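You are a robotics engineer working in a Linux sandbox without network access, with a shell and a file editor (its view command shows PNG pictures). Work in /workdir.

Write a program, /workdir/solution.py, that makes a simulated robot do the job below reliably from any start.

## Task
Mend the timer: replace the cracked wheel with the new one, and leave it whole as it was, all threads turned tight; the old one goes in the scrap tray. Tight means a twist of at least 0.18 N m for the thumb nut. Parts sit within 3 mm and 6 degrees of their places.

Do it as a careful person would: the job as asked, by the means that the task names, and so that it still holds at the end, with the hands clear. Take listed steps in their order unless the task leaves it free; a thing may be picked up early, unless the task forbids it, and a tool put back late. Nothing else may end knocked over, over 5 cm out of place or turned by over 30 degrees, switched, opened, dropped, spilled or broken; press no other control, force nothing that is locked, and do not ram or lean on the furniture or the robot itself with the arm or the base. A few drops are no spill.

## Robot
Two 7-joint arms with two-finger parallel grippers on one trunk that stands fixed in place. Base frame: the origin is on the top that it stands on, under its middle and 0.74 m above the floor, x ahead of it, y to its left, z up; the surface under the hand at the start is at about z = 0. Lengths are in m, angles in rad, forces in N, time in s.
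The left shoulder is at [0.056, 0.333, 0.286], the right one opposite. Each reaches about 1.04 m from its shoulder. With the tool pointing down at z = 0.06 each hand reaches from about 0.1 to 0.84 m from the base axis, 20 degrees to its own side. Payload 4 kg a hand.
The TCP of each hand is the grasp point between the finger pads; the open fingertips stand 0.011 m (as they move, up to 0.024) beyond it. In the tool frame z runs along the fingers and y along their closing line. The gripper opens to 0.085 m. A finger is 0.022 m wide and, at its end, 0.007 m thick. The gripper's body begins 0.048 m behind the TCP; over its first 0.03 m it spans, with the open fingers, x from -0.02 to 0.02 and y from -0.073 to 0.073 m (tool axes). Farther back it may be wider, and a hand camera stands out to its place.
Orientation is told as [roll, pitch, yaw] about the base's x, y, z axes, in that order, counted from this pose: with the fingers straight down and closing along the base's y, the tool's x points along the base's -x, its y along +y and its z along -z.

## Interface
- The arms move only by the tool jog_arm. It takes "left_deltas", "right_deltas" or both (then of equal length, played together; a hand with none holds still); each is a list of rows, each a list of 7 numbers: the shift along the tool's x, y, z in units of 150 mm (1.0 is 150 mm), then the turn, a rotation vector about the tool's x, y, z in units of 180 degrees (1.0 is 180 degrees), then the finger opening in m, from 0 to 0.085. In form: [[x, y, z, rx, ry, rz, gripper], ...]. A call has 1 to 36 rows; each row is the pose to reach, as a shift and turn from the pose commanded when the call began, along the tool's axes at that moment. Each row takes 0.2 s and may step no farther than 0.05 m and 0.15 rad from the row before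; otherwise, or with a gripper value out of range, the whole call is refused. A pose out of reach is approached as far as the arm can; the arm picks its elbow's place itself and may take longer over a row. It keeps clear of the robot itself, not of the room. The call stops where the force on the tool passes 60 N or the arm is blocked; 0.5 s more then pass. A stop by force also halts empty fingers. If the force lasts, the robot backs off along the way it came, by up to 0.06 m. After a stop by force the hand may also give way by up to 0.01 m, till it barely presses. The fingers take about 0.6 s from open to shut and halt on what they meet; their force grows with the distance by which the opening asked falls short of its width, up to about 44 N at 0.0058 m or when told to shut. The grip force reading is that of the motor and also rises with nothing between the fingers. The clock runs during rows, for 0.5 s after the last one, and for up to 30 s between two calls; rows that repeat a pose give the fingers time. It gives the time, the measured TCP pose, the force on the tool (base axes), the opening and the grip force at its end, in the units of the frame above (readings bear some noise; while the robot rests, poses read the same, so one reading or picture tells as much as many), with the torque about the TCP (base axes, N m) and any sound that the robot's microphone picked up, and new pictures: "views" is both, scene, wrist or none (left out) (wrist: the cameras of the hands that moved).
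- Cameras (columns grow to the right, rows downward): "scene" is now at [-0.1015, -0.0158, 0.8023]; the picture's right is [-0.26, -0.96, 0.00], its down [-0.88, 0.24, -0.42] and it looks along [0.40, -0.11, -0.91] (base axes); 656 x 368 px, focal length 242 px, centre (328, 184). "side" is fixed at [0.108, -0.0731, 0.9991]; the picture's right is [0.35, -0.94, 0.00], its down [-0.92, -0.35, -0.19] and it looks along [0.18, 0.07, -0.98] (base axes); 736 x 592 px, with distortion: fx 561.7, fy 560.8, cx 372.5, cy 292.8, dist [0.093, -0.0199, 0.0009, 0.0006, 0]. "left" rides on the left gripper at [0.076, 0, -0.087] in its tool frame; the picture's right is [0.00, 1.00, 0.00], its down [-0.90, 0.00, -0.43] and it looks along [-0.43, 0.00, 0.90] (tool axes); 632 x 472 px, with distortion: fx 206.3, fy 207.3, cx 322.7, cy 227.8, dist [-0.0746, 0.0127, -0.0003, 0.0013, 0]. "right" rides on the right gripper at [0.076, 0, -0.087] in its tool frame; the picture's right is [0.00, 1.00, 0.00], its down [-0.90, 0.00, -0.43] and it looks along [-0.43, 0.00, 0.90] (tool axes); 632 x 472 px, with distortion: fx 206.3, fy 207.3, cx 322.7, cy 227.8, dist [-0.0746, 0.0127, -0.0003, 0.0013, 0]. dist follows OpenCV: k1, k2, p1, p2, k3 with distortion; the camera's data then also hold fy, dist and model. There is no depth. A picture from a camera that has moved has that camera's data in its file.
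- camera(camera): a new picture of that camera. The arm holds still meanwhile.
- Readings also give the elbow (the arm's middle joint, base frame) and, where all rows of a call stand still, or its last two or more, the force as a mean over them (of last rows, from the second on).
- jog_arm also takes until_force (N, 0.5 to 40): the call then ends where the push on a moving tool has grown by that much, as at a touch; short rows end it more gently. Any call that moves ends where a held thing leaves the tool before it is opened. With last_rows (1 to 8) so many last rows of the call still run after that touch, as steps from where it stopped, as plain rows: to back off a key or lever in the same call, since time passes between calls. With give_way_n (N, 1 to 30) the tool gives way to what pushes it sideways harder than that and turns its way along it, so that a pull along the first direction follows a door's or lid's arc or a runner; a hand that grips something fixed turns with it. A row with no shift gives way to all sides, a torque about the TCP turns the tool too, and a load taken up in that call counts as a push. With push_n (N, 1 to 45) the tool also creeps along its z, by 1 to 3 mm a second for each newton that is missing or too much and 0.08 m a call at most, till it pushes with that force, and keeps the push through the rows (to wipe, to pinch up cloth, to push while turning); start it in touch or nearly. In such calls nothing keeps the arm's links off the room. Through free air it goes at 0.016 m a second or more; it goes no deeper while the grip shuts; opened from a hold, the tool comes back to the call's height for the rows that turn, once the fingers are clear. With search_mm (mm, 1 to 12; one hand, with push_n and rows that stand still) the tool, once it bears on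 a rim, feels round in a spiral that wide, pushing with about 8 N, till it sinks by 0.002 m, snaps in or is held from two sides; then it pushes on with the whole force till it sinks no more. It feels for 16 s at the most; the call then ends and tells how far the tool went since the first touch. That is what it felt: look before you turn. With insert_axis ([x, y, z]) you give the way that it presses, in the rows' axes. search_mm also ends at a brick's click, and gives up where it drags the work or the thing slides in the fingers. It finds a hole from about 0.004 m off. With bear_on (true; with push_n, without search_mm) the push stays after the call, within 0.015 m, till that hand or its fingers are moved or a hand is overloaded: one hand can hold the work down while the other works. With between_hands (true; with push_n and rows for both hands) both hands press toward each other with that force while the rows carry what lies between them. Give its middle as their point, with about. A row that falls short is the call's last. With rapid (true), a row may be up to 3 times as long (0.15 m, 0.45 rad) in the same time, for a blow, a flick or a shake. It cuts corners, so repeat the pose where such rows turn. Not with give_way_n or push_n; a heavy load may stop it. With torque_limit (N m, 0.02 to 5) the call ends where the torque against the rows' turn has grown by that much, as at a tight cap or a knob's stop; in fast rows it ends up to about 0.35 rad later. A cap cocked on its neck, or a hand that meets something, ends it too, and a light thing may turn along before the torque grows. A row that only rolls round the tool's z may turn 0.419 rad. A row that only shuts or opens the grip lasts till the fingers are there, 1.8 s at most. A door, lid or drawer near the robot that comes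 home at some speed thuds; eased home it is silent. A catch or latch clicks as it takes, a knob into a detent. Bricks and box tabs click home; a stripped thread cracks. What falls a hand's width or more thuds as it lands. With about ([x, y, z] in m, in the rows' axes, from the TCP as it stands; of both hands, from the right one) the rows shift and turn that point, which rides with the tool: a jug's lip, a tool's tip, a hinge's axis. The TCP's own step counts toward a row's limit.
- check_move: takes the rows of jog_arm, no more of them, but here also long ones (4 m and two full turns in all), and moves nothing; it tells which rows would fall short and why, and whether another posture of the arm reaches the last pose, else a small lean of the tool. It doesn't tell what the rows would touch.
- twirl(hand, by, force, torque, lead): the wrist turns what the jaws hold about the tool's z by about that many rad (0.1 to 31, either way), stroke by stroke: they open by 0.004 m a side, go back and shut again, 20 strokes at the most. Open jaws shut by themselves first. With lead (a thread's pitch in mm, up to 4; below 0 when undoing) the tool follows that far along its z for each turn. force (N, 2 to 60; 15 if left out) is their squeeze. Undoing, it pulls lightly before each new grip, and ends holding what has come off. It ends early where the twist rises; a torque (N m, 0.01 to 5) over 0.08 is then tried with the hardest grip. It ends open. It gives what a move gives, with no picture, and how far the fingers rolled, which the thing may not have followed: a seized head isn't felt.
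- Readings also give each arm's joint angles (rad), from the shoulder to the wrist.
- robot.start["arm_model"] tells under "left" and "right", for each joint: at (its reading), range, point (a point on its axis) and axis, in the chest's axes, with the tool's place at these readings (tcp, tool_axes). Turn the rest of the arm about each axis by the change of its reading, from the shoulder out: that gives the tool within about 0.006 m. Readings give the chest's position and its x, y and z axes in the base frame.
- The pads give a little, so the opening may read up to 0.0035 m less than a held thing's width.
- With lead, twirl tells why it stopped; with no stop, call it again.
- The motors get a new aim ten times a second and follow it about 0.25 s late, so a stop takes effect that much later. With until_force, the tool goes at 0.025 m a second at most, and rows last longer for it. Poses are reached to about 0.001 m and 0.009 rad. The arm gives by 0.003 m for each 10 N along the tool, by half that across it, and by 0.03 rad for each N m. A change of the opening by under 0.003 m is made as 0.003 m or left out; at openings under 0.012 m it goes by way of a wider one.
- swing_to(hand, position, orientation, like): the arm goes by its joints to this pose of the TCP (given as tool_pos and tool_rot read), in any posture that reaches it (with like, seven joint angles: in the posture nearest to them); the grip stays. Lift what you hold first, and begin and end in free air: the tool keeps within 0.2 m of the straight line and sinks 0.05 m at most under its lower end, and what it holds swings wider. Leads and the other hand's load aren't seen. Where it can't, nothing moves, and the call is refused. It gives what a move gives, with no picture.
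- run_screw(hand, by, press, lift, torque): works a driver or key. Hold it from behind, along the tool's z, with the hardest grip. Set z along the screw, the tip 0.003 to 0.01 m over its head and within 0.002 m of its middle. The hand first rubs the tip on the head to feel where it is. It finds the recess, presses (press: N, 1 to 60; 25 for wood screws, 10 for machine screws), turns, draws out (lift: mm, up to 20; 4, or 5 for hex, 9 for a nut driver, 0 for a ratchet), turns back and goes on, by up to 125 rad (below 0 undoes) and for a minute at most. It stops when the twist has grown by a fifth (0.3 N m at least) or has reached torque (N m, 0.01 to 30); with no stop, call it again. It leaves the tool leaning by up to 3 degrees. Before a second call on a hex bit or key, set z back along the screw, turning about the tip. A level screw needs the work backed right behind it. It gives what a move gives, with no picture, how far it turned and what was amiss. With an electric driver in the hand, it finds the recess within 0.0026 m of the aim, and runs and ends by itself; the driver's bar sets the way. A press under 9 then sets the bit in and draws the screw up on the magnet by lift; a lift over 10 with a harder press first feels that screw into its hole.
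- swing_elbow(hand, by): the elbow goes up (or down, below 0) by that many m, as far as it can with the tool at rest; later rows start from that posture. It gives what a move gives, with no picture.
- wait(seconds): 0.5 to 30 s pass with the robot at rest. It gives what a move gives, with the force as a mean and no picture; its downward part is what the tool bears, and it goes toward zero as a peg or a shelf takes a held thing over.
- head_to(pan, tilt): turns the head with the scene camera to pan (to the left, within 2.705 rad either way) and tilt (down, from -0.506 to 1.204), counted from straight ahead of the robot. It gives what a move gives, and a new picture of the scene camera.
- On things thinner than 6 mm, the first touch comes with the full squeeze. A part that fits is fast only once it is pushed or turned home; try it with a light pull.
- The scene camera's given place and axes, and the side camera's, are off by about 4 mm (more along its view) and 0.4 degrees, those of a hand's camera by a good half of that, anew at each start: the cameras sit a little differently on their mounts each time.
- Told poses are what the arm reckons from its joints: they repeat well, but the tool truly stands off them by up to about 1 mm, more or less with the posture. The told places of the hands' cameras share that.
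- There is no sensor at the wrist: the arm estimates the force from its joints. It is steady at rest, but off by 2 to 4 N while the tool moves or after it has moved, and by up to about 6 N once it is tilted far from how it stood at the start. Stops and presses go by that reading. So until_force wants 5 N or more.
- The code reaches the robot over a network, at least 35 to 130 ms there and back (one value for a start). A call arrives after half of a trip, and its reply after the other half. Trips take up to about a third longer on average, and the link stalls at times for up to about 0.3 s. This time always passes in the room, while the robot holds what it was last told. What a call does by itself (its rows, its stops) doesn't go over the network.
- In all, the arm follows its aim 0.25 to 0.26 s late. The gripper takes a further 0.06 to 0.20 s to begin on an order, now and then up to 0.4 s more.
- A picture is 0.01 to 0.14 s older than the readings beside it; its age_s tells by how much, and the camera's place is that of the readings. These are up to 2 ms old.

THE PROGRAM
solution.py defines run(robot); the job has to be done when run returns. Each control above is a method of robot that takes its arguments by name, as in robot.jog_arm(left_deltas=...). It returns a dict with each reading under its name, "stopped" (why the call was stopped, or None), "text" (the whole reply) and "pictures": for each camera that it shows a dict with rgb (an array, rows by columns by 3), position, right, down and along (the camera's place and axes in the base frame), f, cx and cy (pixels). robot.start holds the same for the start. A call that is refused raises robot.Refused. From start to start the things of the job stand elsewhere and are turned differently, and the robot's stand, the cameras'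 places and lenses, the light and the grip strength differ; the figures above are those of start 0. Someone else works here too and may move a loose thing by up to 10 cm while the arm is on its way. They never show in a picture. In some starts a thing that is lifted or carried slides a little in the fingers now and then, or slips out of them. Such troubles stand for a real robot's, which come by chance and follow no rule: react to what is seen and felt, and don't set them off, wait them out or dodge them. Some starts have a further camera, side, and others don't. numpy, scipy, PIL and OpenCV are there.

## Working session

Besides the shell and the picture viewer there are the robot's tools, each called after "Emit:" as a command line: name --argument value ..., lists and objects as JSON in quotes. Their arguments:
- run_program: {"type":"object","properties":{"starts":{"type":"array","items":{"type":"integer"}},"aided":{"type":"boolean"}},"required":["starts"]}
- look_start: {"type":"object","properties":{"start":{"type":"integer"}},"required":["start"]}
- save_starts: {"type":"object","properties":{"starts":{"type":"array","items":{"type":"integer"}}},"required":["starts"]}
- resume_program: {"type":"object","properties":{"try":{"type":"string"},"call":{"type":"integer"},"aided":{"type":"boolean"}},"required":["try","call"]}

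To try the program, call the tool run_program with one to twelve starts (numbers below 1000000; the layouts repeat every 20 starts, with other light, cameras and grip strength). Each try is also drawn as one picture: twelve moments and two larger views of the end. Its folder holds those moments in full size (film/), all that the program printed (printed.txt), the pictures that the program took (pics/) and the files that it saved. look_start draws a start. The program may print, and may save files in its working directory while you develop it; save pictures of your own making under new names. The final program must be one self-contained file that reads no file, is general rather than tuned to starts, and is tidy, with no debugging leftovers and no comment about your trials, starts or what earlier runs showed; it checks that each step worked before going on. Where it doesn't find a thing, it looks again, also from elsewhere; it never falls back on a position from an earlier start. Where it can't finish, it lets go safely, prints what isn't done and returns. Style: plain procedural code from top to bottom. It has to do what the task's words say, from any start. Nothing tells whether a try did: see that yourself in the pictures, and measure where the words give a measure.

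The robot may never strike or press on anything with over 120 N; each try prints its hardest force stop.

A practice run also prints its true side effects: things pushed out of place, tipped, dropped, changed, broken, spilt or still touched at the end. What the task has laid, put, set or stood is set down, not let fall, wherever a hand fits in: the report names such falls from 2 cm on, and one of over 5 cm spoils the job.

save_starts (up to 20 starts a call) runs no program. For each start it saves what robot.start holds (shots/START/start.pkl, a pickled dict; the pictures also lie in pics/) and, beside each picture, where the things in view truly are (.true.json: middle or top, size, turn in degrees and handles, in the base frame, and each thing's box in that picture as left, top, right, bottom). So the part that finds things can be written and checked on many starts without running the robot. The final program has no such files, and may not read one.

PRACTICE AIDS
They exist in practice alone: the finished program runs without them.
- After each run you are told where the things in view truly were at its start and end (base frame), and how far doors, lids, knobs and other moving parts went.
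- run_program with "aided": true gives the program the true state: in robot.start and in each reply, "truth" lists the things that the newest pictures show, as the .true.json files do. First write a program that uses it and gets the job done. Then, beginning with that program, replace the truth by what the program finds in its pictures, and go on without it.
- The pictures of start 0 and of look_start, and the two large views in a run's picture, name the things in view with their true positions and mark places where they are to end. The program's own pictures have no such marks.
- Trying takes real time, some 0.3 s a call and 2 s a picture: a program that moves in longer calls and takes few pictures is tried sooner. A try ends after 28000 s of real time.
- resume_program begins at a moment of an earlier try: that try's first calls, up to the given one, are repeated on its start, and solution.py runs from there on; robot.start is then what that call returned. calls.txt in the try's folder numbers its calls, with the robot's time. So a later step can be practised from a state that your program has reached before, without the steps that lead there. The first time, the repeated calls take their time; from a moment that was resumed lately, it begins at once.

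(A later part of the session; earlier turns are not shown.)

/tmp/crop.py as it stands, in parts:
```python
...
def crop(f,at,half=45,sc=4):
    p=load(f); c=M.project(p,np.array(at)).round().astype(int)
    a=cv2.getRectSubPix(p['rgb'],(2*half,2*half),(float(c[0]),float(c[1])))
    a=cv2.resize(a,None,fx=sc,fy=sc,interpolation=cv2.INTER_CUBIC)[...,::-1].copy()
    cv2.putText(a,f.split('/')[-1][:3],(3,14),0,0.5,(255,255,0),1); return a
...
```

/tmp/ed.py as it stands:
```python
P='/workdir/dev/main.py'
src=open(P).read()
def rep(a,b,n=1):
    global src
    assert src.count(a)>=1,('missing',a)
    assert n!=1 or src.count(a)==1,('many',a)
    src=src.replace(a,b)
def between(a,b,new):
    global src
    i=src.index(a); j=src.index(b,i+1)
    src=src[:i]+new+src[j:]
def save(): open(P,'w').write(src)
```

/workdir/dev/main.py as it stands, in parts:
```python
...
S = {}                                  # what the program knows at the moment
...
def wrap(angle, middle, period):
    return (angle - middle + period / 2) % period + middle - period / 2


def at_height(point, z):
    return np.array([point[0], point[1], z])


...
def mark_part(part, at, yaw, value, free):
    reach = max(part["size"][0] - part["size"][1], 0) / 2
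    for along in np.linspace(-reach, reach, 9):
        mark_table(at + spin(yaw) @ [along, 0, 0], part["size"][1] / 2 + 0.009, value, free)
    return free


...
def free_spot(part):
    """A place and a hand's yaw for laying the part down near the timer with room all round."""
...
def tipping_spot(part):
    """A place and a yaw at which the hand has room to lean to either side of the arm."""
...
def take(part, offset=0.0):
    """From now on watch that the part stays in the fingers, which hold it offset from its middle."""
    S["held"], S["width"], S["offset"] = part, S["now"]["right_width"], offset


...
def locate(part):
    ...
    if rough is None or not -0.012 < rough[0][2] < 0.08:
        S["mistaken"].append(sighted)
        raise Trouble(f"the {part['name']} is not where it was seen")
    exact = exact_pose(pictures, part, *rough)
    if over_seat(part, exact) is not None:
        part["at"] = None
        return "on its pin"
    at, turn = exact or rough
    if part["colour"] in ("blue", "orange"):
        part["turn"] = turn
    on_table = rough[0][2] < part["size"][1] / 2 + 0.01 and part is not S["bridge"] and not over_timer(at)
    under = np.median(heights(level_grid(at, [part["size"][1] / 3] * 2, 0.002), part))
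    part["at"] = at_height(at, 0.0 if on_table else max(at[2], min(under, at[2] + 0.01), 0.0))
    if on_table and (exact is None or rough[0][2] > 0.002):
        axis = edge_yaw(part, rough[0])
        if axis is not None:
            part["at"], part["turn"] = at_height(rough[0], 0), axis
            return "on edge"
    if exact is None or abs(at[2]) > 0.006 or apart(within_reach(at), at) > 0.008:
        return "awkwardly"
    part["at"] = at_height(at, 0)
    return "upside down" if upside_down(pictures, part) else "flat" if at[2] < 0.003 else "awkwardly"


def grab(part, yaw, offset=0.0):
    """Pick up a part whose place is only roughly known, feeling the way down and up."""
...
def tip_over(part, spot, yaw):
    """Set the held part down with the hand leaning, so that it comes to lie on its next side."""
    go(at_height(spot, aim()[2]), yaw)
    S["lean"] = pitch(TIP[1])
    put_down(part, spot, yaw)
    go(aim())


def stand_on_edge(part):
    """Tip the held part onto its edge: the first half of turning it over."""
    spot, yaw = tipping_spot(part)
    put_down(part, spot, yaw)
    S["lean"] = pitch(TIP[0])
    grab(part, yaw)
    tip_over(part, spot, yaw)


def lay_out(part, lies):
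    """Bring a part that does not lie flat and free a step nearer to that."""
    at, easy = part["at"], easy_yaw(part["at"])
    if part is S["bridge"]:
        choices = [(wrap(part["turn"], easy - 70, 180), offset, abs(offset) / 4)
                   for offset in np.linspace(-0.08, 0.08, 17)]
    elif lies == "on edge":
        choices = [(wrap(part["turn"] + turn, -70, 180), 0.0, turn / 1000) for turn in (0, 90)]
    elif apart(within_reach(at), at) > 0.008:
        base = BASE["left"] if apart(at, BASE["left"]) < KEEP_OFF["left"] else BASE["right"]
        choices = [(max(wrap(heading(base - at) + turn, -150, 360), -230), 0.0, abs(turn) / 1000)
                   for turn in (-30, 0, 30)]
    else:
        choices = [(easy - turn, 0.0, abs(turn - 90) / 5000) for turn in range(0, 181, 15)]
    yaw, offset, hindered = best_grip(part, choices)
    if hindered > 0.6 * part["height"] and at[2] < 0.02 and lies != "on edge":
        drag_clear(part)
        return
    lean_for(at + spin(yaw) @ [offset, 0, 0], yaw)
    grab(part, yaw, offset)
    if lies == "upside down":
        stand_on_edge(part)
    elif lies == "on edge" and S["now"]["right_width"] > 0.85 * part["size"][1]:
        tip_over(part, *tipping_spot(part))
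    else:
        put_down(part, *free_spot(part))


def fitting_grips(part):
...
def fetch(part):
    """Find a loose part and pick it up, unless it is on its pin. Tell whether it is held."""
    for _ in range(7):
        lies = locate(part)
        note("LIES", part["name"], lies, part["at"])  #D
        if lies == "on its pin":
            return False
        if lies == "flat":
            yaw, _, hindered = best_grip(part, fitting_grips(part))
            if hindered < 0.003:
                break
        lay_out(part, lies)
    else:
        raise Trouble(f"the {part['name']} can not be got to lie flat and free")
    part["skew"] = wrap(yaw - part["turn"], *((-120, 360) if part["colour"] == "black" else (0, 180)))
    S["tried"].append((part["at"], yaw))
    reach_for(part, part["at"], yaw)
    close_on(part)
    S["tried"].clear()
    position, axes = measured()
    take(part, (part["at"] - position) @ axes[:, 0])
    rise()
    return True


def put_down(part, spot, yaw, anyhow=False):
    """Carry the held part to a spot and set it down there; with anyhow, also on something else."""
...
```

```bash
cd /workdir && dev/build final && sed -n 1345,1560p runs/029_start62/log.txt | grep -E "TRUE thumb|=====|!!!!!|LIES|tipping|best grip|put down|from above|rough|measured" | grep -v "0.42, 0.17" | cut -c1-170
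```

```text
1454 solution.py
        TRUE thumb nut ([0.289, 0.178, 0.061], 35.0, 180)
        TRUE thumb nut ([0.289, 0.179, 0.066], 35.0, 179)
        TRUE thumb nut ([0.289, 0.178, 0.09], 37.0, 179)
    tipping spot 0.2629999900236726 [ 0.24 -0.04  0.  ] -50
        TRUE thumb nut ([0.242, -0.042, 0.091], -53.0, 179)
        TRUE thumb nut ([0.241, -0.042, 0.015], -53.0, 179)
        TRUE thumb nut ([0.241, -0.042, 0.007], -53.0, 180)
    put down at 0.0004
        TRUE thumb nut ([0.242, -0.042, 0.007], -50.0, 180)
        TRUE thumb nut ([0.241, -0.043, 0.036], -50.0, 180)
        TRUE thumb nut ([0.242, -0.043, 0.121], -50.0, 180)
        TRUE thumb nut ([0.245, -0.048, 0.12], -50.0, 180)
        TRUE thumb nut ([0.228, -0.025, 0.129], -51.0, 95)
        TRUE thumb nut ([0.228, -0.025, 0.024], -51.0, 95)
        TRUE thumb nut ([0.228, -0.025, 0.014], -51.0, 95)
        TRUE thumb nut ([0.228, -0.026, 0.014], -49.0, 95)
    put down at -0.0028
        TRUE thumb nut ([0.225, -0.029, 0.013], 40.0, 90)
        TRUE thumb nut ([0.226, -0.029, 0.012], 40.0, 90)
    !!!!! the left nut takes no hold on the thread, as when it is upside down
    ===== screw the left nut on
    rough [ 0.2255 -0.0301  0.008 ] [(45, array([0.0303, 0.019 ])), (45, array([0.0317, 0.0204]))]
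    from above [(array([ 0.2255, -0.0295,  0.0153]), 45, array([0.0275, 0.0176]))]
    LIES left nut on edge [ 0.2255 -0.0301  0.    ]
    best grip [   0.099 -135.       0.       0.   ]
        TRUE thumb nut ([0.226, -0.029, 0.012], 43.0, 90)
        TRUE thumb nut ([0.227, -0.03, 0.012], 45.0, 90)
        TRUE thumb nut ([0.227, -0.03, 0.043], 45.0, 90)
        TRUE thumb nut ([0.227, -0.03, 0.127], 45.0, 90)
        TRUE thumb nut ([0.289, -0.07, 0.127], -179.0, 90)
        TRUE thumb nut ([0.289, -0.071, 0.022], -180.0, 90)
        TRUE thumb nut ([0.288, -0.072, 0.013], -180.0, 90)
        TRUE thumb nut ([0.289, -0.071, 0.013], 180.0, 90)
    put down at -0.0026
        TRUE thumb nut ([0.289, -0.072, 0.012], 180.0, 90)
    rough [ 0.2884 -0.0731  0.0094] [(0, array([0.032, 0.022])), (0, array([0.03 , 0.022]))]
    from above [(array([ 0.288 , -0.072 ,  0.0153]), 0, array([0.026, 0.018]))]
    LIES left nut on edge [ 0.2884 -0.0731  0.    ]
    best grip [  0. -90.   0.   0.]
        TRUE thumb nut ([0.288, -0.072, 0.012], 180.0, 90)
        TRUE thumb nut ([0.289, -0.072, 0.043], 180.0, 90)
        TRUE thumb nut ([0.288, -0.072, 0.128], -180.0, 90)
    tipping spot 0.011942601762712002 [ 0.28 -0.09  0.  ] -60
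        TRUE thumb nut ([0.279, -0.09, 0.127], -150.0, 90)
        TRUE thumb nut ([0.275, -0.081, 0.134], 142.0, 145)
        TRUE thumb nut ([0.274, -0.081, 0.029], 142.0, 145)
        TRUE thumb nut ([0.275, -0.081, 0.019], 142.0, 145)
        TRUE thumb nut ([0.274, -0.081, 0.018], 142.0, 144)
        TRUE thumb nut ([0.275, -0.081, 0.018], 142.0, 144)
    put down at -0.0034
        TRUE thumb nut ([0.278, -0.088, 0.007], 138.0, 180)
    rough [ 0.278  -0.0881  0.0038] [(45, array([0.0303, 0.0289])), (45, array([0.0303, 0.0289]))]
    measured left nut [ 0.2783 -0.0885 -0.0026] 45.0
    from above [(array([ 0.279 , -0.089 ,  0.0153]), 0, array([0.028, 0.028]))]
    LIES left nut flat [ 0.2783 -0.0885  0.    ]
    best grip [0. 0. 0. 0.]
        TRUE thumb nut ([0.279, -0.088, 0.007], 138.0, 179)
        TRUE thumb nut ([0.279, -0.09, 0.091], 138.0, 179)
        TRUE thumb nut ([0.337, 0.097, 0.103], 139.0, 180)
        TRUE thumb nut ([0.291, 0.177, 0.095], 179.0, 179)
        TRUE thumb nut ([0.291, 0.177, 0.091], 179.0, 179)
        TRUE thumb nut ([0.29, 0.177, 0.086], 179.0, 179)
        TRUE thumb nut ([0.29, 0.178, 0.084], 179.0, 179)
        TRUE thumb nut ([0.29, 0.178, 0.081], 179.0, 179)
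        TRUE thumb nut ([0.29, 0.179, 0.061], -180.0, 180)
        TRUE thumb nut ([0.29, 0.179, 0.064], -180.0, 180)
```

```bash
cd /workdir && cp dev/main.py dev/main_v5.py && python - <<'E'
exec(open('/tmp/ed.py').read())
rep('''    if part["colour"] in ("blue", "orange"):
        part["turn"] = turn
    on_table =''','''    on_table =''')
rep('''            part["at"], part["turn"] = at_height(rough[0], 0), axis
            return "on edge"
''','''            part["at"], part["turn"] = at_height(rough[0], 0), wrap(axis, part["turn"], 180)
            return "on edge"
    if part["colour"] in ("blue", "orange"):
        part["turn"] = turn
''')
rep('''    """Tip the held part onto its edge: the first half of turning it over."""
''','''    """Tip the held part onto its edge. Its turn is then the yaw at which a second tip turns it over."""
''')
rep('''    grab(part, yaw)
    tip_over(part, spot, yaw)
''','''    grab(part, yaw)
    tip_over(part, spot, yaw)
    part["turn"] = yaw
''')
rep('''        tip_over(part, *tipping_spot(part))
    else:
''','''        tip_over(part, *tipping_spot(part))
    elif lies == "on edge" and wrap(part["skew"], 0, 360) < 0:
        put_down(part, free_spot(part)[0], -100)        # facing so that the next tip is not a tip back
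    else:
''')
rep('''    take(part, (part["at"] - position) @ axes[:, 0])
''','''    take(part, (part["at"] - position) @ axes[:, 0])
    mark_part(part, part["at"], part["turn"], 1, S["free"])
''')
save()
E
diff dev/main_v5.py dev/main.py; dev/build final; awk 'length>110' solution.py; grep -n -E "note\(|#D|truth|open\(" solution.py; cp solution.py dev/final_v2.py
```

```text
918,919d917
<     if part["colour"] in ("blue", "orange"):
<         part["turn"] = turn
926c924
<             part["at"], part["turn"] = at_height(rough[0], 0), axis
---
>             part["at"], part["turn"] = at_height(rough[0], 0), wrap(axis, part["turn"], 180)
927a926,927
>     if part["colour"] in ("blue", "orange"):
>         part["turn"] = turn
988c988
<     """Tip the held part onto its edge: the first half of turning it over."""
---
>     """Tip the held part onto its edge. Its turn is then the yaw at which a second tip turns it over."""
993a994
>     part["turn"] = yaw
1019a1021,1022
>     elif lies == "on edge" and wrap(part["skew"], 0, 360) < 0:
>         put_down(part, free_spot(part)[0], -100)        # facing so that the next tip is not a tip back
1056a1060
>     mark_part(part, part["at"], part["turn"], 1, S["free"])
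1458 solution.py
```

Emit:
run_program --starts '[110,111,112,113,114,115,116,117,118,119]'

```text
start 110: the program ran to its end; ended at 1055 s after 471 calls; force stops 0; side effects: none; picture: runs/030_start110/film.png
truly, at the start (base frame, m): timer bridge middle [0.29, 0.1, 0.05], turned -90.0 degrees; new wheel middle [0.43, 0.087, 0.007], turned 86.0 degrees; timer gear middle [0.29, 0.053, 0.037], turned -90.0 degrees; thumb nut middle [0.29, 0.18, 0.061], turned -90.0 degrees; thumb nut middle [0.29, 0.02, 0.061], turned -90.0 degrees; winding knob middle [0.29, 0.1, 0.066], turned -90.0 degrees; cracked wheel middle [0.29, 0.1, 0.037], turned -90.0 degrees; meter scrap top [0.306, -0.198, 0.004], turned -131.0 degrees; leaflet middle [0.635, 0.237, 0.133], turned -94.0 degrees; token timer chassis middle [0.29, 0.1, 0.034], turned -90.0 degrees; scrap tray middle [0.306, -0.198, 0.015], turned -131.0 degrees; repairs book middle [0.65, 0.62, 0.007], turned -10.0 degrees
truly, at the end (base frame, m): timer bridge middle [0.289, 0.099, 0.05], turned -90.0 degrees; new wheel middle [0.288, 0.099, 0.037], turned 90.0 degrees; timer gear middle [0.289, 0.052, 0.037], turned -90.0 degrees; thumb nut middle [0.289, 0.179, 0.061], turned -52.0 degrees; thumb nut middle [0.289, 0.019, 0.061], turned -171.0 degrees; winding knob middle [0.289, 0.099, 0.066], turned -91.0 degrees; cracked wheel middle [0.305, -0.198, 0.011], turned -28.0 degrees; meter scrap top [0.306, -0.198, 0.004], turned -131.0 degrees; scrap tray middle [0.306, -0.198, 0.015], turned -131.0 degrees; token timer chassis middle [0.289, 0.099, 0.034], turned -90.0 degrees; repairs book middle [0.65, 0.62, 0.007], turned -10.0 degrees
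take the left nut off: the left nut slipped out of the fingers
take the left nut off: the left nut slipped out of the fingers
The timer is mended.

start 111: the program ran to its end; ended at 940 s after 406 calls; force stops 0; side effects: none; picture: runs/030_start111/film.png
truly, at the start (base frame, m): timer bridge middle [0.29, 0.15, 0.05], turned -90.0 degrees; ratchet gear middle [0.29, 0.195, 0.037], turned -90.0 degrees; new wheel middle [0.28, -0.012, 0.007], turned -61.0 degrees; timer gear middle [0.29, 0.103, 0.037], turned -90.0 degrees; thumb nut middle [0.29, 0.23, 0.061], turned -90.0 degrees; thumb nut middle [0.29, 0.07, 0.061], turned -90.0 degrees; winding knob middle [0.29, 0.15, 0.066], turned -90.0 degrees; cracked wheel middle [0.29, 0.15, 0.037], turned -90.0 degrees; meter scrap top [0.32, -0.18, 0.004], turned -90.0 degrees; leaflet middle [0.551, 0.211, 0.133], turned -102.0 degrees; token timer chassis middle [0.29, 0.15, 0.034], turned -90.0 degrees; scrap tray middle [0.32, -0.18, 0.015], turned -90.0 degrees
truly, at the end (base frame, m): timer bridge middle [0.292, 0.15, 0.05], turned -89.0 degrees; ratchet gear middle [0.29, 0.194, 0.037], turned -90.0 degrees; new wheel middle [0.291, 0.15, 0.037], turned -89.0 degrees; timer gear middle [0.291, 0.102, 0.037], turned -90.0 degrees; thumb nut middle [0.29, 0.229, 0.061], turned 133.0 degrees; thumb nut middle [0.292, 0.069, 0.061], turned 134.0 degrees; winding knob middle [0.291, 0.149, 0.066], turned -89.0 degrees; cracked wheel middle [0.322, -0.18, 0.011], turned 0.0 degrees; meter scrap top [0.32, -0.18, 0.004], turned -90.0 degrees; scrap tray middle [0.32, -0.18, 0.015], turned -90.0 degrees; repairs book middle [0.65, 0.67, 0.007], turned -10.0 degrees; porch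 mug middle [0.65, -0.4, 0.048], turned 50.0 degrees
The timer is mended.

start 112: the program ran to its end; ended at 913 s after 423 calls; force stops 0; side effects: none; picture: runs/030_start112/film.png
truly, at the start (base frame, m): timer bridge middle [0.24, 0.05, 0.05], turned -90.0 degrees; ratchet gear middle [0.24, 0.095, 0.037], turned -90.0 degrees; new wheel middle [0.376, 0.038, 0.007], turned 94.0 degrees; timer gear middle [0.24, 0.003, 0.037], turned -90.0 degrees; thumb nut middle [0.24, 0.13, 0.061], turned -90.0 degrees; thumb nut middle [0.24, -0.03, 0.061], turned -90.0 degrees; winding knob middle [0.24, 0.05, 0.066], turned -90.0 degrees; cracked wheel middle [0.24, 0.05, 0.037], turned -90.0 degrees; meter scrap top [0.177, -0.137, 0.004], turned 179.0 degrees; leaflet middle [0.525, 0.078, 0.133], turned -89.0 degrees; token timer chassis middle [0.24, 0.05, 0.034], turned -90.0 degrees; repairs book middle [0.6, 0.57, 0.007], turned -10.0 degrees; scrap tray middle [0.177, -0.137, 0.015], turned 179.0 degrees
truly, at the end (base frame, m): timer bridge middle [0.24, 0.049, 0.05], turned -90.0 degrees; ratchet gear middle [0.24, 0.094, 0.037], turned -90.0 degrees; new wheel middle [0.241, 0.049, 0.037], turned 91.0 degrees; timer gear middle [0.24, 0.002, 0.037], turned -90.0 degrees; thumb nut middle [0.24, 0.129, 0.061], turned 132.0 degrees; thumb nut middle [0.24, -0.031, 0.061], turned 172.0 degrees; winding knob middle [0.24, 0.049, 0.066], turned -88.0 degrees; cracked wheel middle [0.177, -0.139, 0.011], turned -92.0 degrees; meter scrap top [0.177, -0.137, 0.004], turned 179.0 degrees; leaflet middle [0.525, 0.078, 0.133], turned -89.0 degrees; scrap tray middle [0.177, -0.137, 0.015], turned 179.0 degrees; repairs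 book middle [0.6, 0.57, 0.007], turned -10.0 degrees; token timer chassis middle [0.24, 0.049, 0.034], turned -90.0 degrees
screw the left nut on: the left nut slipped out of the fingers
The timer is mended.

start 113: the program ran to its end; ended at 922 s after 406 calls; force stops 0; side effects: none; picture: runs/030_start113/film.png
truly, at the start (base frame, m): timer bridge middle [0.24, 0.15, 0.05], turned -90.0 degrees; ratchet gear middle [0.24, 0.195, 0.037], turned -90.0 degrees; new wheel middle [0.275, -0.056, 0.007], turned 73.0 degrees; timer gear middle [0.24, 0.103, 0.037], turned -90.0 degrees; thumb nut middle [0.24, 0.23, 0.061], turned -90.0 degrees; thumb nut middle [0.24, 0.07, 0.061], turned -90.0 degrees; winding knob middle [0.24, 0.15, 0.066], turned -90.0 degrees; cracked wheel middle [0.24, 0.15, 0.037], turned -90.0 degrees; meter scrap top [0.27, -0.18, 0.004], turned -90.0 degrees; leaflet middle [0.51, 0.068, 0.133], turned -99.0 degrees; token timer chassis middle [0.24, 0.15, 0.034], turned -90.0 degrees; scrap tray middle [0.27, -0.18, 0.015], turned -90.0 degrees
truly, at the end (base frame, m): timer bridge middle [0.242, 0.151, 0.05], turned -90.0 degrees; ratchet gear middle [0.241, 0.194, 0.037], turned -90.0 degrees; new wheel middle [0.241, 0.15, 0.037], turned 90.0 degrees; timer gear middle [0.241, 0.103, 0.037], turned -90.0 degrees; thumb nut middle [0.241, 0.23, 0.061], turned 167.0 degrees; thumb nut middle [0.241, 0.07, 0.061], turned 134.0 degrees; winding knob middle [0.241, 0.15, 0.066], turned -89.0 degrees; cracked wheel middle [0.271, -0.18, 0.011], turned 0.0 degrees; meter scrap top [0.27, -0.18, 0.004], turned -90.0 degrees; leaflet middle [0.51, 0.068, 0.133], turned -99.0 degrees; scrap tray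 middle [0.27, -0.18, 0.015], turned -90.0 degrees; repairs book middle [0.6, 0.67, 0.007], turned -10.0 degrees; porch mug middle [0.6, -0.4, 0.048], turned 50.0 degrees
The timer is mended.

start 114: the program ran to its end; ended at 979 s after 421 calls; force stops 0; side effects: none; picture: runs/030_start114/film.png
truly, at the start (base frame, m): timer bridge middle [0.29, 0.1, 0.05], turned -90.0 degrees; ratchet gear middle [0.29, 0.145, 0.037], turned -90.0 degrees; new wheel middle [0.327, -0.085, 0.007], turned 128.0 degrees; timer gear middle [0.29, 0.053, 0.037], turned -90.0 degrees; thumb nut middle [0.29, 0.18, 0.061], turned -90.0 degrees; thumb nut middle [0.29, 0.02, 0.061], turned -90.0 degrees; winding knob middle [0.29, 0.1, 0.066], turned -90.0 degrees; cracked wheel middle [0.29, 0.1, 0.037], turned -90.0 degrees; meter scrap top [0.32, -0.23, 0.004], turned -90.0 degrees; leaflet middle [0.533, 0.026, 0.133], turned -91.0 degrees; scrap tray middle [0.32, -0.23, 0.015], turned -90.0 degrees; token timer chassis middle [0.29, 0.1, 0.034], turned -90.0 degrees; porch mug middle [0.65, -0.45, 0.048], turned 50.0 degrees
truly, at the end (base frame, m): timer bridge middle [0.289, 0.1, 0.05], turned -90.0 degrees; ratchet gear middle [0.289, 0.145, 0.037], turned -90.0 degrees; new wheel middle [0.289, 0.1, 0.037], turned 91.0 degrees; timer gear middle [0.29, 0.053, 0.037], turned -90.0 degrees; thumb nut middle [0.289, 0.18, 0.061], turned 153.0 degrees; thumb nut middle [0.29, 0.02, 0.061], turned -155.0 degrees; winding knob middle [0.289, 0.1, 0.066], turned -90.0 degrees; cracked wheel middle [0.321, -0.23, 0.011], turned 0.0 degrees; meter scrap top [0.32, -0.23, 0.004], turned -90.0 degrees; leaflet middle [0.533, 0.026, 0.133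], turned -91.0 degrees; scrap tray middle [0.32, -0.23, 0.015], turned -90.0 degrees; token timer chassis middle [0.289, 0.1, 0.034], turned -90.0 degrees; repairs book middle [0.65, 0.62, 0.007], turned -10.0 degrees
The timer is mended.

start 115: the program ran to its end; ended at 1018 s after 482 calls; force stops 0; side effects: none; picture: runs/030_start115/film.png
truly, at the start (base frame, m): timer bridge middle [0.19, 0.2, 0.05], turned -90.0 degrees; new wheel middle [0.251, 0.011, 0.007], turned 48.0 degrees; timer gear middle [0.19, 0.153, 0.037], turned -90.0 degrees; thumb nut middle [0.19, 0.28, 0.061], turned -90.0 degrees; thumb nut middle [0.19, 0.12, 0.061], turned -90.0 degrees; winding knob middle [0.19, 0.2, 0.066], turned -90.0 degrees; cracked wheel middle [0.19, 0.2, 0.037], turned -90.0 degrees; meter scrap top [0.22, -0.13, 0.004], turned -90.0 degrees; leaflet middle [0.463, 0.081, 0.133], turned -92.0 degrees; repairs book middle [0.55, 0.72, 0.007], turned -10.0 degrees; scrap tray middle [0.22, -0.13, 0.015], turned -90.0 degrees; token timer chassis middle [0.19, 0.2, 0.034], turned -90.0 degrees
truly, at the end (base frame, m): timer bridge middle [0.189, 0.201, 0.05], turned -88.0 degrees; ratchet gear middle [0.187, 0.245, 0.037], turned -88.0 degrees; new wheel middle [0.188, 0.2, 0.037], turned 94.0 degrees; timer gear middle [0.19, 0.153, 0.037], turned -89.0 degrees; thumb nut middle [0.187, 0.28, 0.061], turned 150.0 degrees; thumb nut middle [0.191, 0.12, 0.061], turned 135.0 degrees; winding knob middle [0.189, 0.2, 0.066], turned -90.0 degrees; cracked wheel middle [0.22, -0.13, 0.011], turned 0.0 degrees; meter scrap top [0.22, -0.13, 0.004], turned -90.0 degrees; leaflet middle [0.463, 0.081, 0.133], turned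 -92.0 degrees; porch mug middle [0.55, -0.35, 0.048], turned 50.0 degrees; scrap tray middle [0.22, -0.13, 0.015], turned -90.0 degrees; repairs book middle [0.55, 0.72, 0.007], turned -10.0 degrees
take the left nut off: the left nut slipped out of the fingers
The timer is mended.

start 116: the simulator could not run this start; take another

start 117: the program ran to its end; ended at 730 s after 389 calls; force stops 0; side effects: none; picture: runs/030_start117/film.png
truly, at the start (base frame, m): timer bridge middle [0.29, 0.1, 0.05], turned -90.0 degrees; ratchet gear middle [0.29, 0.145, 0.037], turned -90.0 degrees; new wheel middle [0.356, -0.103, 0.007], turned 35.0 degrees; timer gear middle [0.29, 0.053, 0.037], turned -90.0 degrees; thumb nut middle [0.29, 0.18, 0.061], turned -90.0 degrees; thumb nut middle [0.29, 0.02, 0.061], turned -90.0 degrees; winding knob middle [0.29, 0.1, 0.066], turned -90.0 degrees; cracked wheel middle [0.29, 0.1, 0.037], turned -90.0 degrees; meter scrap top [0.32, -0.23, 0.004], turned -90.0 degrees; token timer chassis middle [0.29, 0.1, 0.034], turned -90.0 degrees; leaflet middle [0.608, 0.028, 0.133], turned -74.0 degrees; scrap tray middle [0.32, -0.23, 0.015], turned -90.0 degrees
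truly, at the end (base frame, m): timer bridge middle [0.319, 0.1, 0.046], turned -92.0 degrees; ratchet gear middle [0.29, 0.144, 0.037], turned -85.0 degrees; new wheel middle [0.289, 0.098, 0.037], turned 101.0 degrees; timer gear middle [0.29, 0.051, 0.037], turned -90.0 degrees; thumb nut middle [0.159, 0.021, 0.007], turned 109.0 degrees; thumb nut middle [0.249, -0.069, 0.007], turned 108.0 degrees; winding knob middle [0.16, 0.101, 0.011], turned -145.0 degrees; cracked wheel middle [0.32, -0.23, 0.011], turned -6.0 degrees; meter scrap top [0.32, -0.23, 0.004], turned -90.0 degrees; scrap tray middle [0.32, -0.23, 0.015], turned -90.0 degrees; leaflet middle [0.608, 0.028, 0.133], turned -74.0 degrees; token timer chassis middle [0.29, 0.098, 0.034], turned -90.0 degrees; repairs book middle [0.65, 0.62, 0.007], turned -10.0 degrees
fit the bridge: the bridge slipped out of the fingers
fit the bridge: the bridge slipped out of the fingers
fit the bridge: the bridge slipped out of the fingers
fit the bridge: the fingers did not close on the bridge
fit the bridge: the fingers did not close on the bridge
fit the bridge: the fingers did not close on the bridge
fit the bridge: the fingers did not close on the bridge
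Not done: fit the bridge; screw the left nut on; screw the right nut on; press the knob on; slide the timer back

start 118: the program ran to its end; ended at 939 s after 431 calls; force stops 0; side effects: none; picture: runs/030_start118/film.png
truly, at the start (base frame, m): timer bridge middle [0.29, 0.1, 0.05], turned -90.0 degrees; new wheel middle [0.321, -0.061, 0.007], turned -123.0 degrees; timer gear middle [0.29, 0.053, 0.037], turned -90.0 degrees; thumb nut middle [0.29, 0.18, 0.061], turned -90.0 degrees; thumb nut middle [0.29, 0.02, 0.061], turned -90.0 degrees; winding knob middle [0.29, 0.1, 0.066], turned -90.0 degrees; cracked wheel middle [0.29, 0.1, 0.037], turned -90.0 degrees; meter scrap top [0.32, -0.23, 0.004], turned -90.0 degrees; leaflet middle [0.547, 0.02, 0.133], turned -98.0 degrees; token timer chassis middle [0.29, 0.1, 0.034], turned -90.0 degrees; scrap tray middle [0.32, -0.23, 0.015], turned -90.0 degrees
truly, at the end (base frame, m): timer bridge middle [0.292, 0.099, 0.05], turned -90.0 degrees; new wheel middle [0.292, 0.098, 0.037], turned -91.0 degrees; timer gear middle [0.291, 0.052, 0.037], turned -90.0 degrees; thumb nut middle [0.291, 0.179, 0.061], turned 145.0 degrees; thumb nut middle [0.291, 0.019, 0.061], turned -163.0 degrees; winding knob middle [0.291, 0.099, 0.066], turned -89.0 degrees; cracked wheel middle [0.321, -0.231, 0.011], turned 5.0 degrees; meter scrap top [0.32, -0.23, 0.004], turned -90.0 degrees; leaflet middle [0.547, 0.02, 0.133], turned -98.0 degrees; scrap tray middle [0.32, -0.23, 0.015], turned -90.0 degrees; token timer chassis middle [0.291, 0.099, 0.034], turned -90.0 degrees; repairs book middle [0.65, 0.62, 0.007], turned -10.0 degrees
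fit the new wheel: the fingers did not close on the new wheel
The timer is mended.

start 119: the program ran to its end; ended at 888 s after 409 calls; force stops 0; side effects: none; picture: runs/030_start119/film.png
truly, at the start (base frame, m): timer bridge middle [0.29, 0.1, 0.05], turned -90.0 degrees; ratchet gear middle [0.29, 0.145, 0.037], turned -90.0 degrees; new wheel middle [0.206, -0.11, 0.007], turned -58.0 degrees; timer gear middle [0.29, 0.053, 0.037], turned -90.0 degrees; thumb nut middle [0.29, 0.18, 0.061], turned -90.0 degrees; thumb nut middle [0.29, 0.02, 0.061], turned -90.0 degrees; winding knob middle [0.29, 0.1, 0.066], turned -90.0 degrees; cracked wheel middle [0.29, 0.1, 0.037], turned -90.0 degrees; meter scrap top [0.32, -0.23, 0.004], turned -90.0 degrees; leaflet middle [0.58, 0.165, 0.133], turned -109.0 degrees; scrap tray middle [0.32, -0.23, 0.015], turned -90.0 degrees; porch mug middle [0.65, -0.45, 0.048], turned 50.0 degrees; token timer chassis middle [0.29, 0.1, 0.034], turned -90.0 degrees
truly, at the end (base frame, m): timer bridge middle [0.293, 0.099, 0.05], turned -89.0 degrees; ratchet gear middle [0.291, 0.144, 0.037], turned -89.0 degrees; new wheel middle [0.292, 0.099, 0.037], turned -88.0 degrees; timer gear middle [0.293, 0.052, 0.037], turned -89.0 degrees; thumb nut middle [0.291, 0.179, 0.061], turned 146.0 degrees; thumb nut middle [0.293, 0.019, 0.061], turned 133.0 degrees; winding knob middle [0.292, 0.099, 0.066], turned -90.0 degrees; cracked wheel middle [0.322, -0.23, 0.011], turned -7.0 degrees; meter scrap top [0.32, -0.23, 0.004], turned -90.0 degrees; scrap tray middle [0.32, -0.23, 0.015], turned -90.0 degrees; token timer chassis middle [0.292, 0.099, 0.034], turned -89.0 degrees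; leaflet middle [0.58, 0.165, 0.133], turned -109.0 degrees; repairs book middle [0.65, 0.62, 0.007], turned -10.0 degrees
The timer is mended.
```

```bash
cd /workdir && ls runs/030_start117 && ls runs/030_start117/pics | tail -40 && wc -l runs/030_start117/calls.txt && tail -130 runs/030_start117/calls.txt | cut -c1-200
```

```text
calls.txt
film
film.png
pics
printed.txt
solution.py
359_right.json
359_right.png
361_right.json
361_right.png
363_right.json
363_right.png
365_right.json
365_right.png
367_right.json
367_right.png
370_right.json
370_right.png
384_right.json
384_right.png
386_right.json
386_right.png
388_right.json
388_right.png
390_right.json
390_right.png
392_right.json
392_right.png
394_right.json
394_right.png
397_right.json
397_right.png
411_right.json
411_right.png
413_right.json
413_right.png
415_right.json
415_right.png
417_right.json
417_right.png
419_right.json
419_right.png
421_right.json
421_right.png
424_right.json
424_right.png
389 runs/030_start117/calls.txt
260 523.2 s jog_arm
261 527.0 s jog_arm
262 527.8 s jog_arm
263 528.5 s jog_arm
264 529.3 s jog_arm
265 530.4 s jog_arm
266 532.6 s jog_arm
267 535.5 s jog_arm
268 535.6 s camera
269 538.5 s jog_arm
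270 539.7 s jog_arm
271 541.9 s jog_arm
272 545.6 s jog_arm
273 547.3 s swing_to
274 551.2 s jog_arm
275 551.3 s camera
276 554.3 s jog_arm
277 557.4 s jog_arm
278 557.5 s camera
279 560.6 s jog_arm
280 563.8 s jog_arm
281 563.8 s camera
282 565.5 s jog_arm
283 565.6 s camera
284 567.5 s jog_arm
285 567.5 s camera
286 570.6 s jog_arm
287 570.7 s camera
288 572.8 s jog_arm
289 572.8 s camera
290 575.3 s jog_arm
291 575.3 s camera
292 578.3 s jog_arm
293 581.6 s jog_arm
294 581.6 s camera
295 584.9 s jog_arm
296 587.9 s jog_arm
297 589.2 s jog_arm
298 590.5 s jog_arm
299 591.3 s jog_arm
300 592.5 s jog_arm
301 593.2 s jog_arm
302 594.2 s jog_arm
303 595.0 s jog_arm
304 597.4 s jog_arm
305 598.8 s jog_arm
306 601.0 s jog_arm
307 603.9 s jog_arm
308 606.0 s swing_to
309 608.5 s jog_arm
310 608.6 s camera
311 610.2 s jog_arm
312 610.3 s camera
313 612.2 s jog_arm
314 612.2 s camera
315 615.3 s jog_arm
316 615.4 s camera
317 617.5 s jog_arm
318 617.5 s camera
319 620.0 s jog_arm
320 620.0 s camera
321 623.0 s jog_arm
322 626.2 s jog_arm
323 626.2 s camera
324 629.6 s jog_arm
325 632.2 s jog_arm
326 633.6 s jog_arm
327 634.7 s jog_arm
328 635.9 s jog_arm
329 636.6 s jog_arm
330 638.0 s jog_arm
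331 639.4 s jog_arm
332 642.3 s jog_arm
333 645.2 s jog_arm
334 646.7 s swing_to
335 650.0 s jog_arm
336 650.0 s camera
337 651.7 s jog_arm
338 651.7 s camera
339 653.6 s jog_arm
340 653.6 s camera
341 656.7 s jog_arm
342 656.8 s camera
343 658.9 s jog_arm
344 659.0 s camera
345 661.5 s jog_arm
346 661.5 s camera
347 664.5 s jog_arm
348 667.7 s jog_arm
349 667.7 s camera
350 671.0 s jog_arm
351 673.4 s jog_arm
352 674.8 s jog_arm
353 676.3 s jog_arm
354 677.5 s jog_arm
355 678.2 s jog_arm
356 679.2 s jog_arm
357 680.6 s jog_arm
358 682.9 s jog_arm
359 686.0 s jog_arm
360 687.4 s swing_to
361 690.0 s jog_arm
362 690.0 s camera
363 691.7 s jog_arm
364 691.8 s camera
365 693.6 s jog_arm
366 693.8 s camera
367 696.8 s jog_arm
368 696.9 s camera
369 699.0 s jog_arm
370 699.0 s camera
371 701.5 s jog_arm
372 701.6 s camera
373 704.6 s jog_arm
374 707.7 s jog_arm
375 707.8 s camera
376 711.1 s jog_arm
377 713.6 s jog_arm
378 715.0 s jog_arm
379 716.1 s jog_arm
380 717.3 s jog_arm
381 718.0 s jog_arm
382 719.2 s jog_arm
383 720.6 s jog_arm
384 722.9 s jog_arm
385 726.6 s jog_arm
386 727.5 s swing_to
387 728.2 s jog_arm
388 729.0 s jog_arm
389 729.8 s swing_to
```

View /workdir/runs/030_start117/film.png

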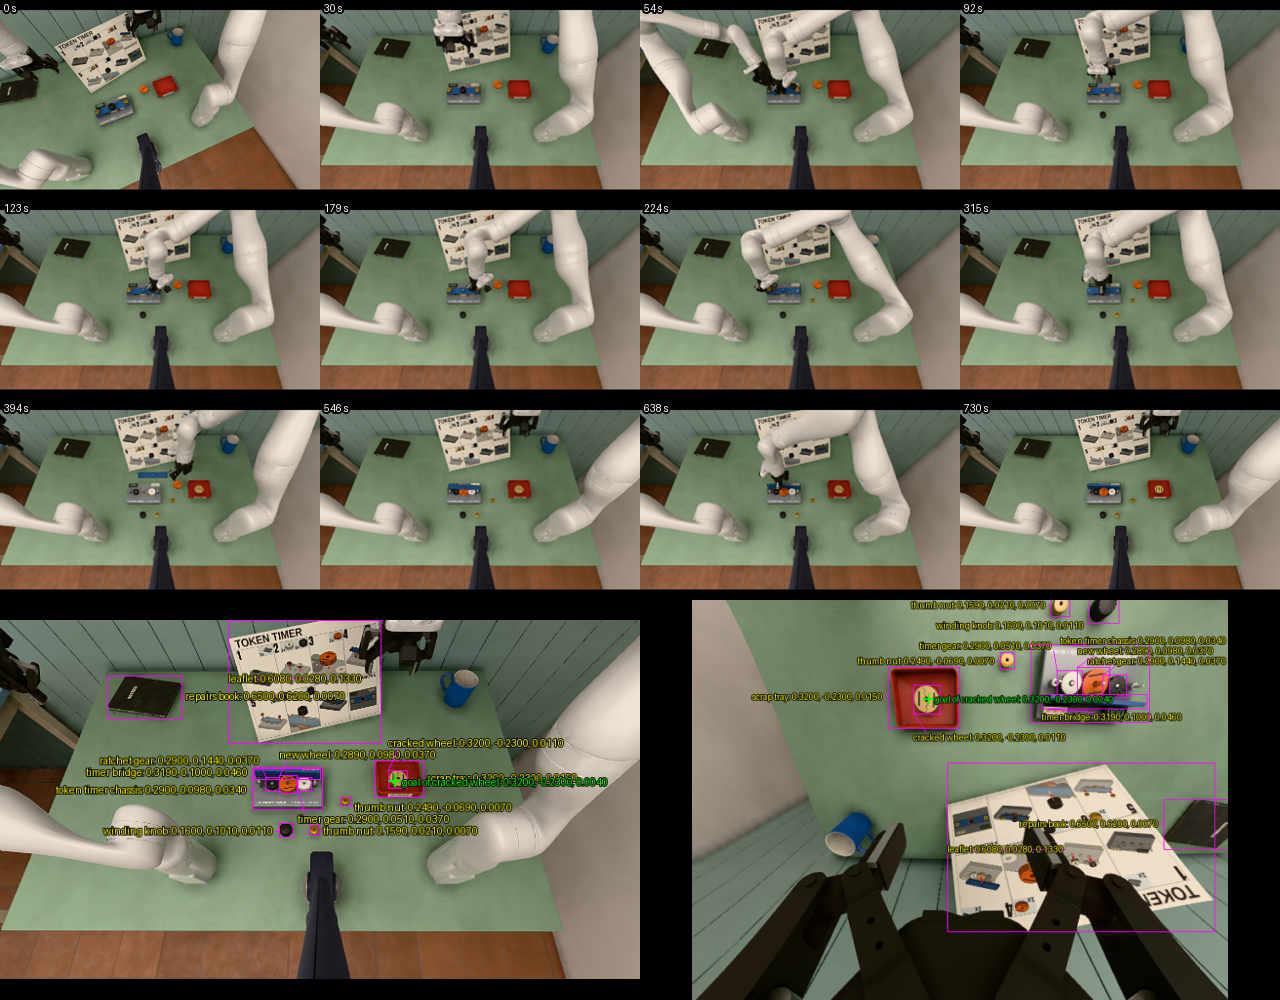

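```bash
cd /workdir && ls runs/030_start117/pics | grep png | tr '\n' ' ' && python - <<'E'
from PIL import Image
d='runs/030_start117/pics/'
ims=[Image.open(d+n+'_right.png') for n in ('421','424','367','370')]
W=Image.new('RGB',(1264,944))
for i,im in enumerate(ims): W.paste(im,((i%2)*632,(i//2)*472))
W.save('/tmp/m.png')
E
sed -n 205,260p runs/030_start117/calls.txt | tr '\n' ';'
```

```text
000_left.png 000_right.png 000_scene.png 000_side.png 006_scene.png 008_right.png 012_right.png 015_right.png 017_right.png 019_right.png 022_right.png 024_right.png 026_right.png 029_right.png 031_right.png 076_right.png 079_right.png 126_right.png 129_right.png 172_right.png 174_right.png 192_right.png 194_right.png 205_right.png 215_right.png 217_right.png 219_right.png 222_right.png 225_right.png 236_right.png 249_right.png 252_right.png 255_right.png 257_right.png 260_right.png 273_right.png 275_right.png 278_right.png 296_right.png 298_right.png 302_right.png 312_right.png 320_right.png 323_right.png 326_right.png 328_right.png 330_right.png 332_right.png 334_right.png 337_right.png 340_right.png 357_right.png 359_right.png 361_right.png 363_right.png 365_right.png 367_right.png 370_right.png 384_right.png 386_right.png 388_right.png 390_right.png 392_right.png 394_right.png 397_right.png 411_right.png 413_right.png 415_right.png 417_right.png 419_right.png 421_right.png 424_right.png 205 423.1 s jog_arm;206 424.3 s jog_arm;207 426.0 s jog_arm;208 429.2 s jog_arm;209 429.2 s camera;210 432.3 s jog_arm;211 435.5 s jog_arm;212 435.5 s camera;213 438.0 s jog_arm;214 438.1 s camera;215 440.6 s jog_arm;216 440.7 s camera;217 443.6 s jog_arm;218 446.8 s jog_arm;219 446.9 s camera;220 450.0 s jog_arm;221 450.8 s jog_arm;222 454.5 s jog_arm;223 455.3 s jog_arm;224 456.0 s jog_arm;225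 456.8 s jog_arm;226 458.2 s jog_arm;227 460.4 s jog_arm;228 463.2 s jog_arm;229 464.0 s jog_arm;230 466.1 s jog_arm;231 466.2 s camera;232 468.7 s jog_arm;233 468.7 s camera;234 471.7 s jog_arm;235 474.9 s jog_arm;236 474.9 s camera;237 478.1 s jog_arm;238 481.5 s jog_arm;239 482.8 s jog_arm;240 484.4 s jog_arm;241 485.1 s jog_arm;242 486.9 s jog_arm;243 488.1 s jog_arm;244 490.3 s jog_arm;245 495.2 s jog_arm;246 497.0 s jog_arm;247 499.1 s jog_arm;248 501.1 s jog_arm;249 503.4 s jog_arm;250 506.3 s jog_arm;251 509.4 s swing_to;252 510.5 s jog_arm;253 510.6 s camera;254 513.1 s jog_arm;255 513.1 s camera;256 516.1 s jog_arm;257 519.3 s jog_arm;258 519.3 s camera;259 522.5 s jog_arm;260 523.2 s jog_arm;
```

View /tmp/m.png

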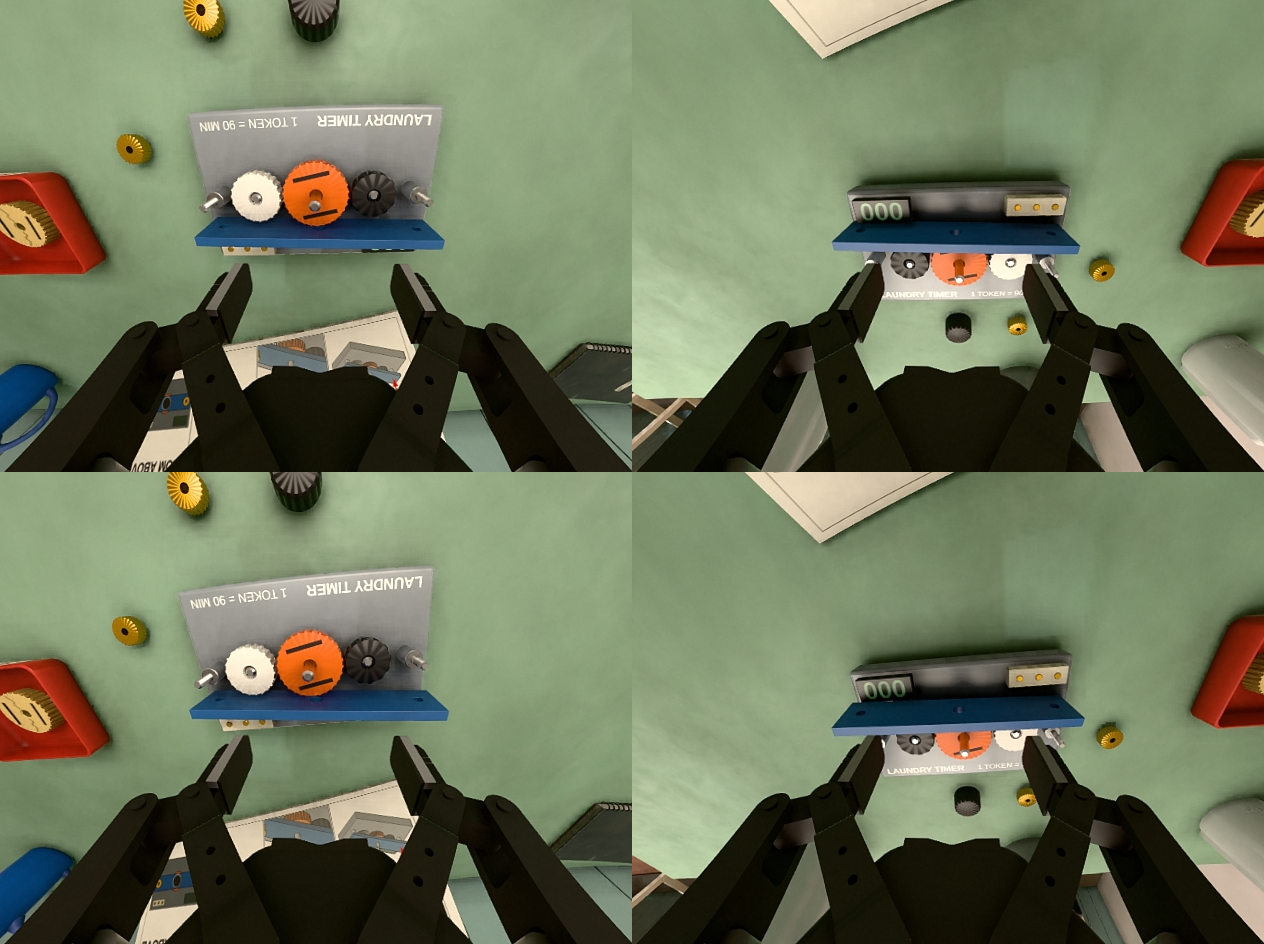

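```bash
cd /workdir && python - <<'E'
from PIL import Image, ImageDraw
d='runs/030_start117/pics/'
ns=('257','273','275','278','296','298','302','312','320')
W=Image.new('RGB',(632*3,400*3))
for i,n in enumerate(ns):
    im=Image.open(d+n+'_right.png').crop((0,0,632,400)); ImageDraw.Draw(im).text((5,5),n,fill='red'); W.paste(im,((i%3)*632,(i//3)*400))
W.save('/tmp/m.png')
E
cat runs/030_start117/pics/312_right.json | head -c 600
```

```text
{"position": [0.2601, 0.0968, 0.2067], "right": [0.0053, 1.0, 0.0029], "down": [0.9031, -0.0061, 0.4294], "along": [0.4294, 0.0003, -0.9031], "f": 206.3, "cx": 322.7, "cy": 227.8, "fy": 207.3, "dist": [-0.0746, 0.0127, -0.0003, 0.0013, 0], "model": "radial", "age_s": 0.027}
```

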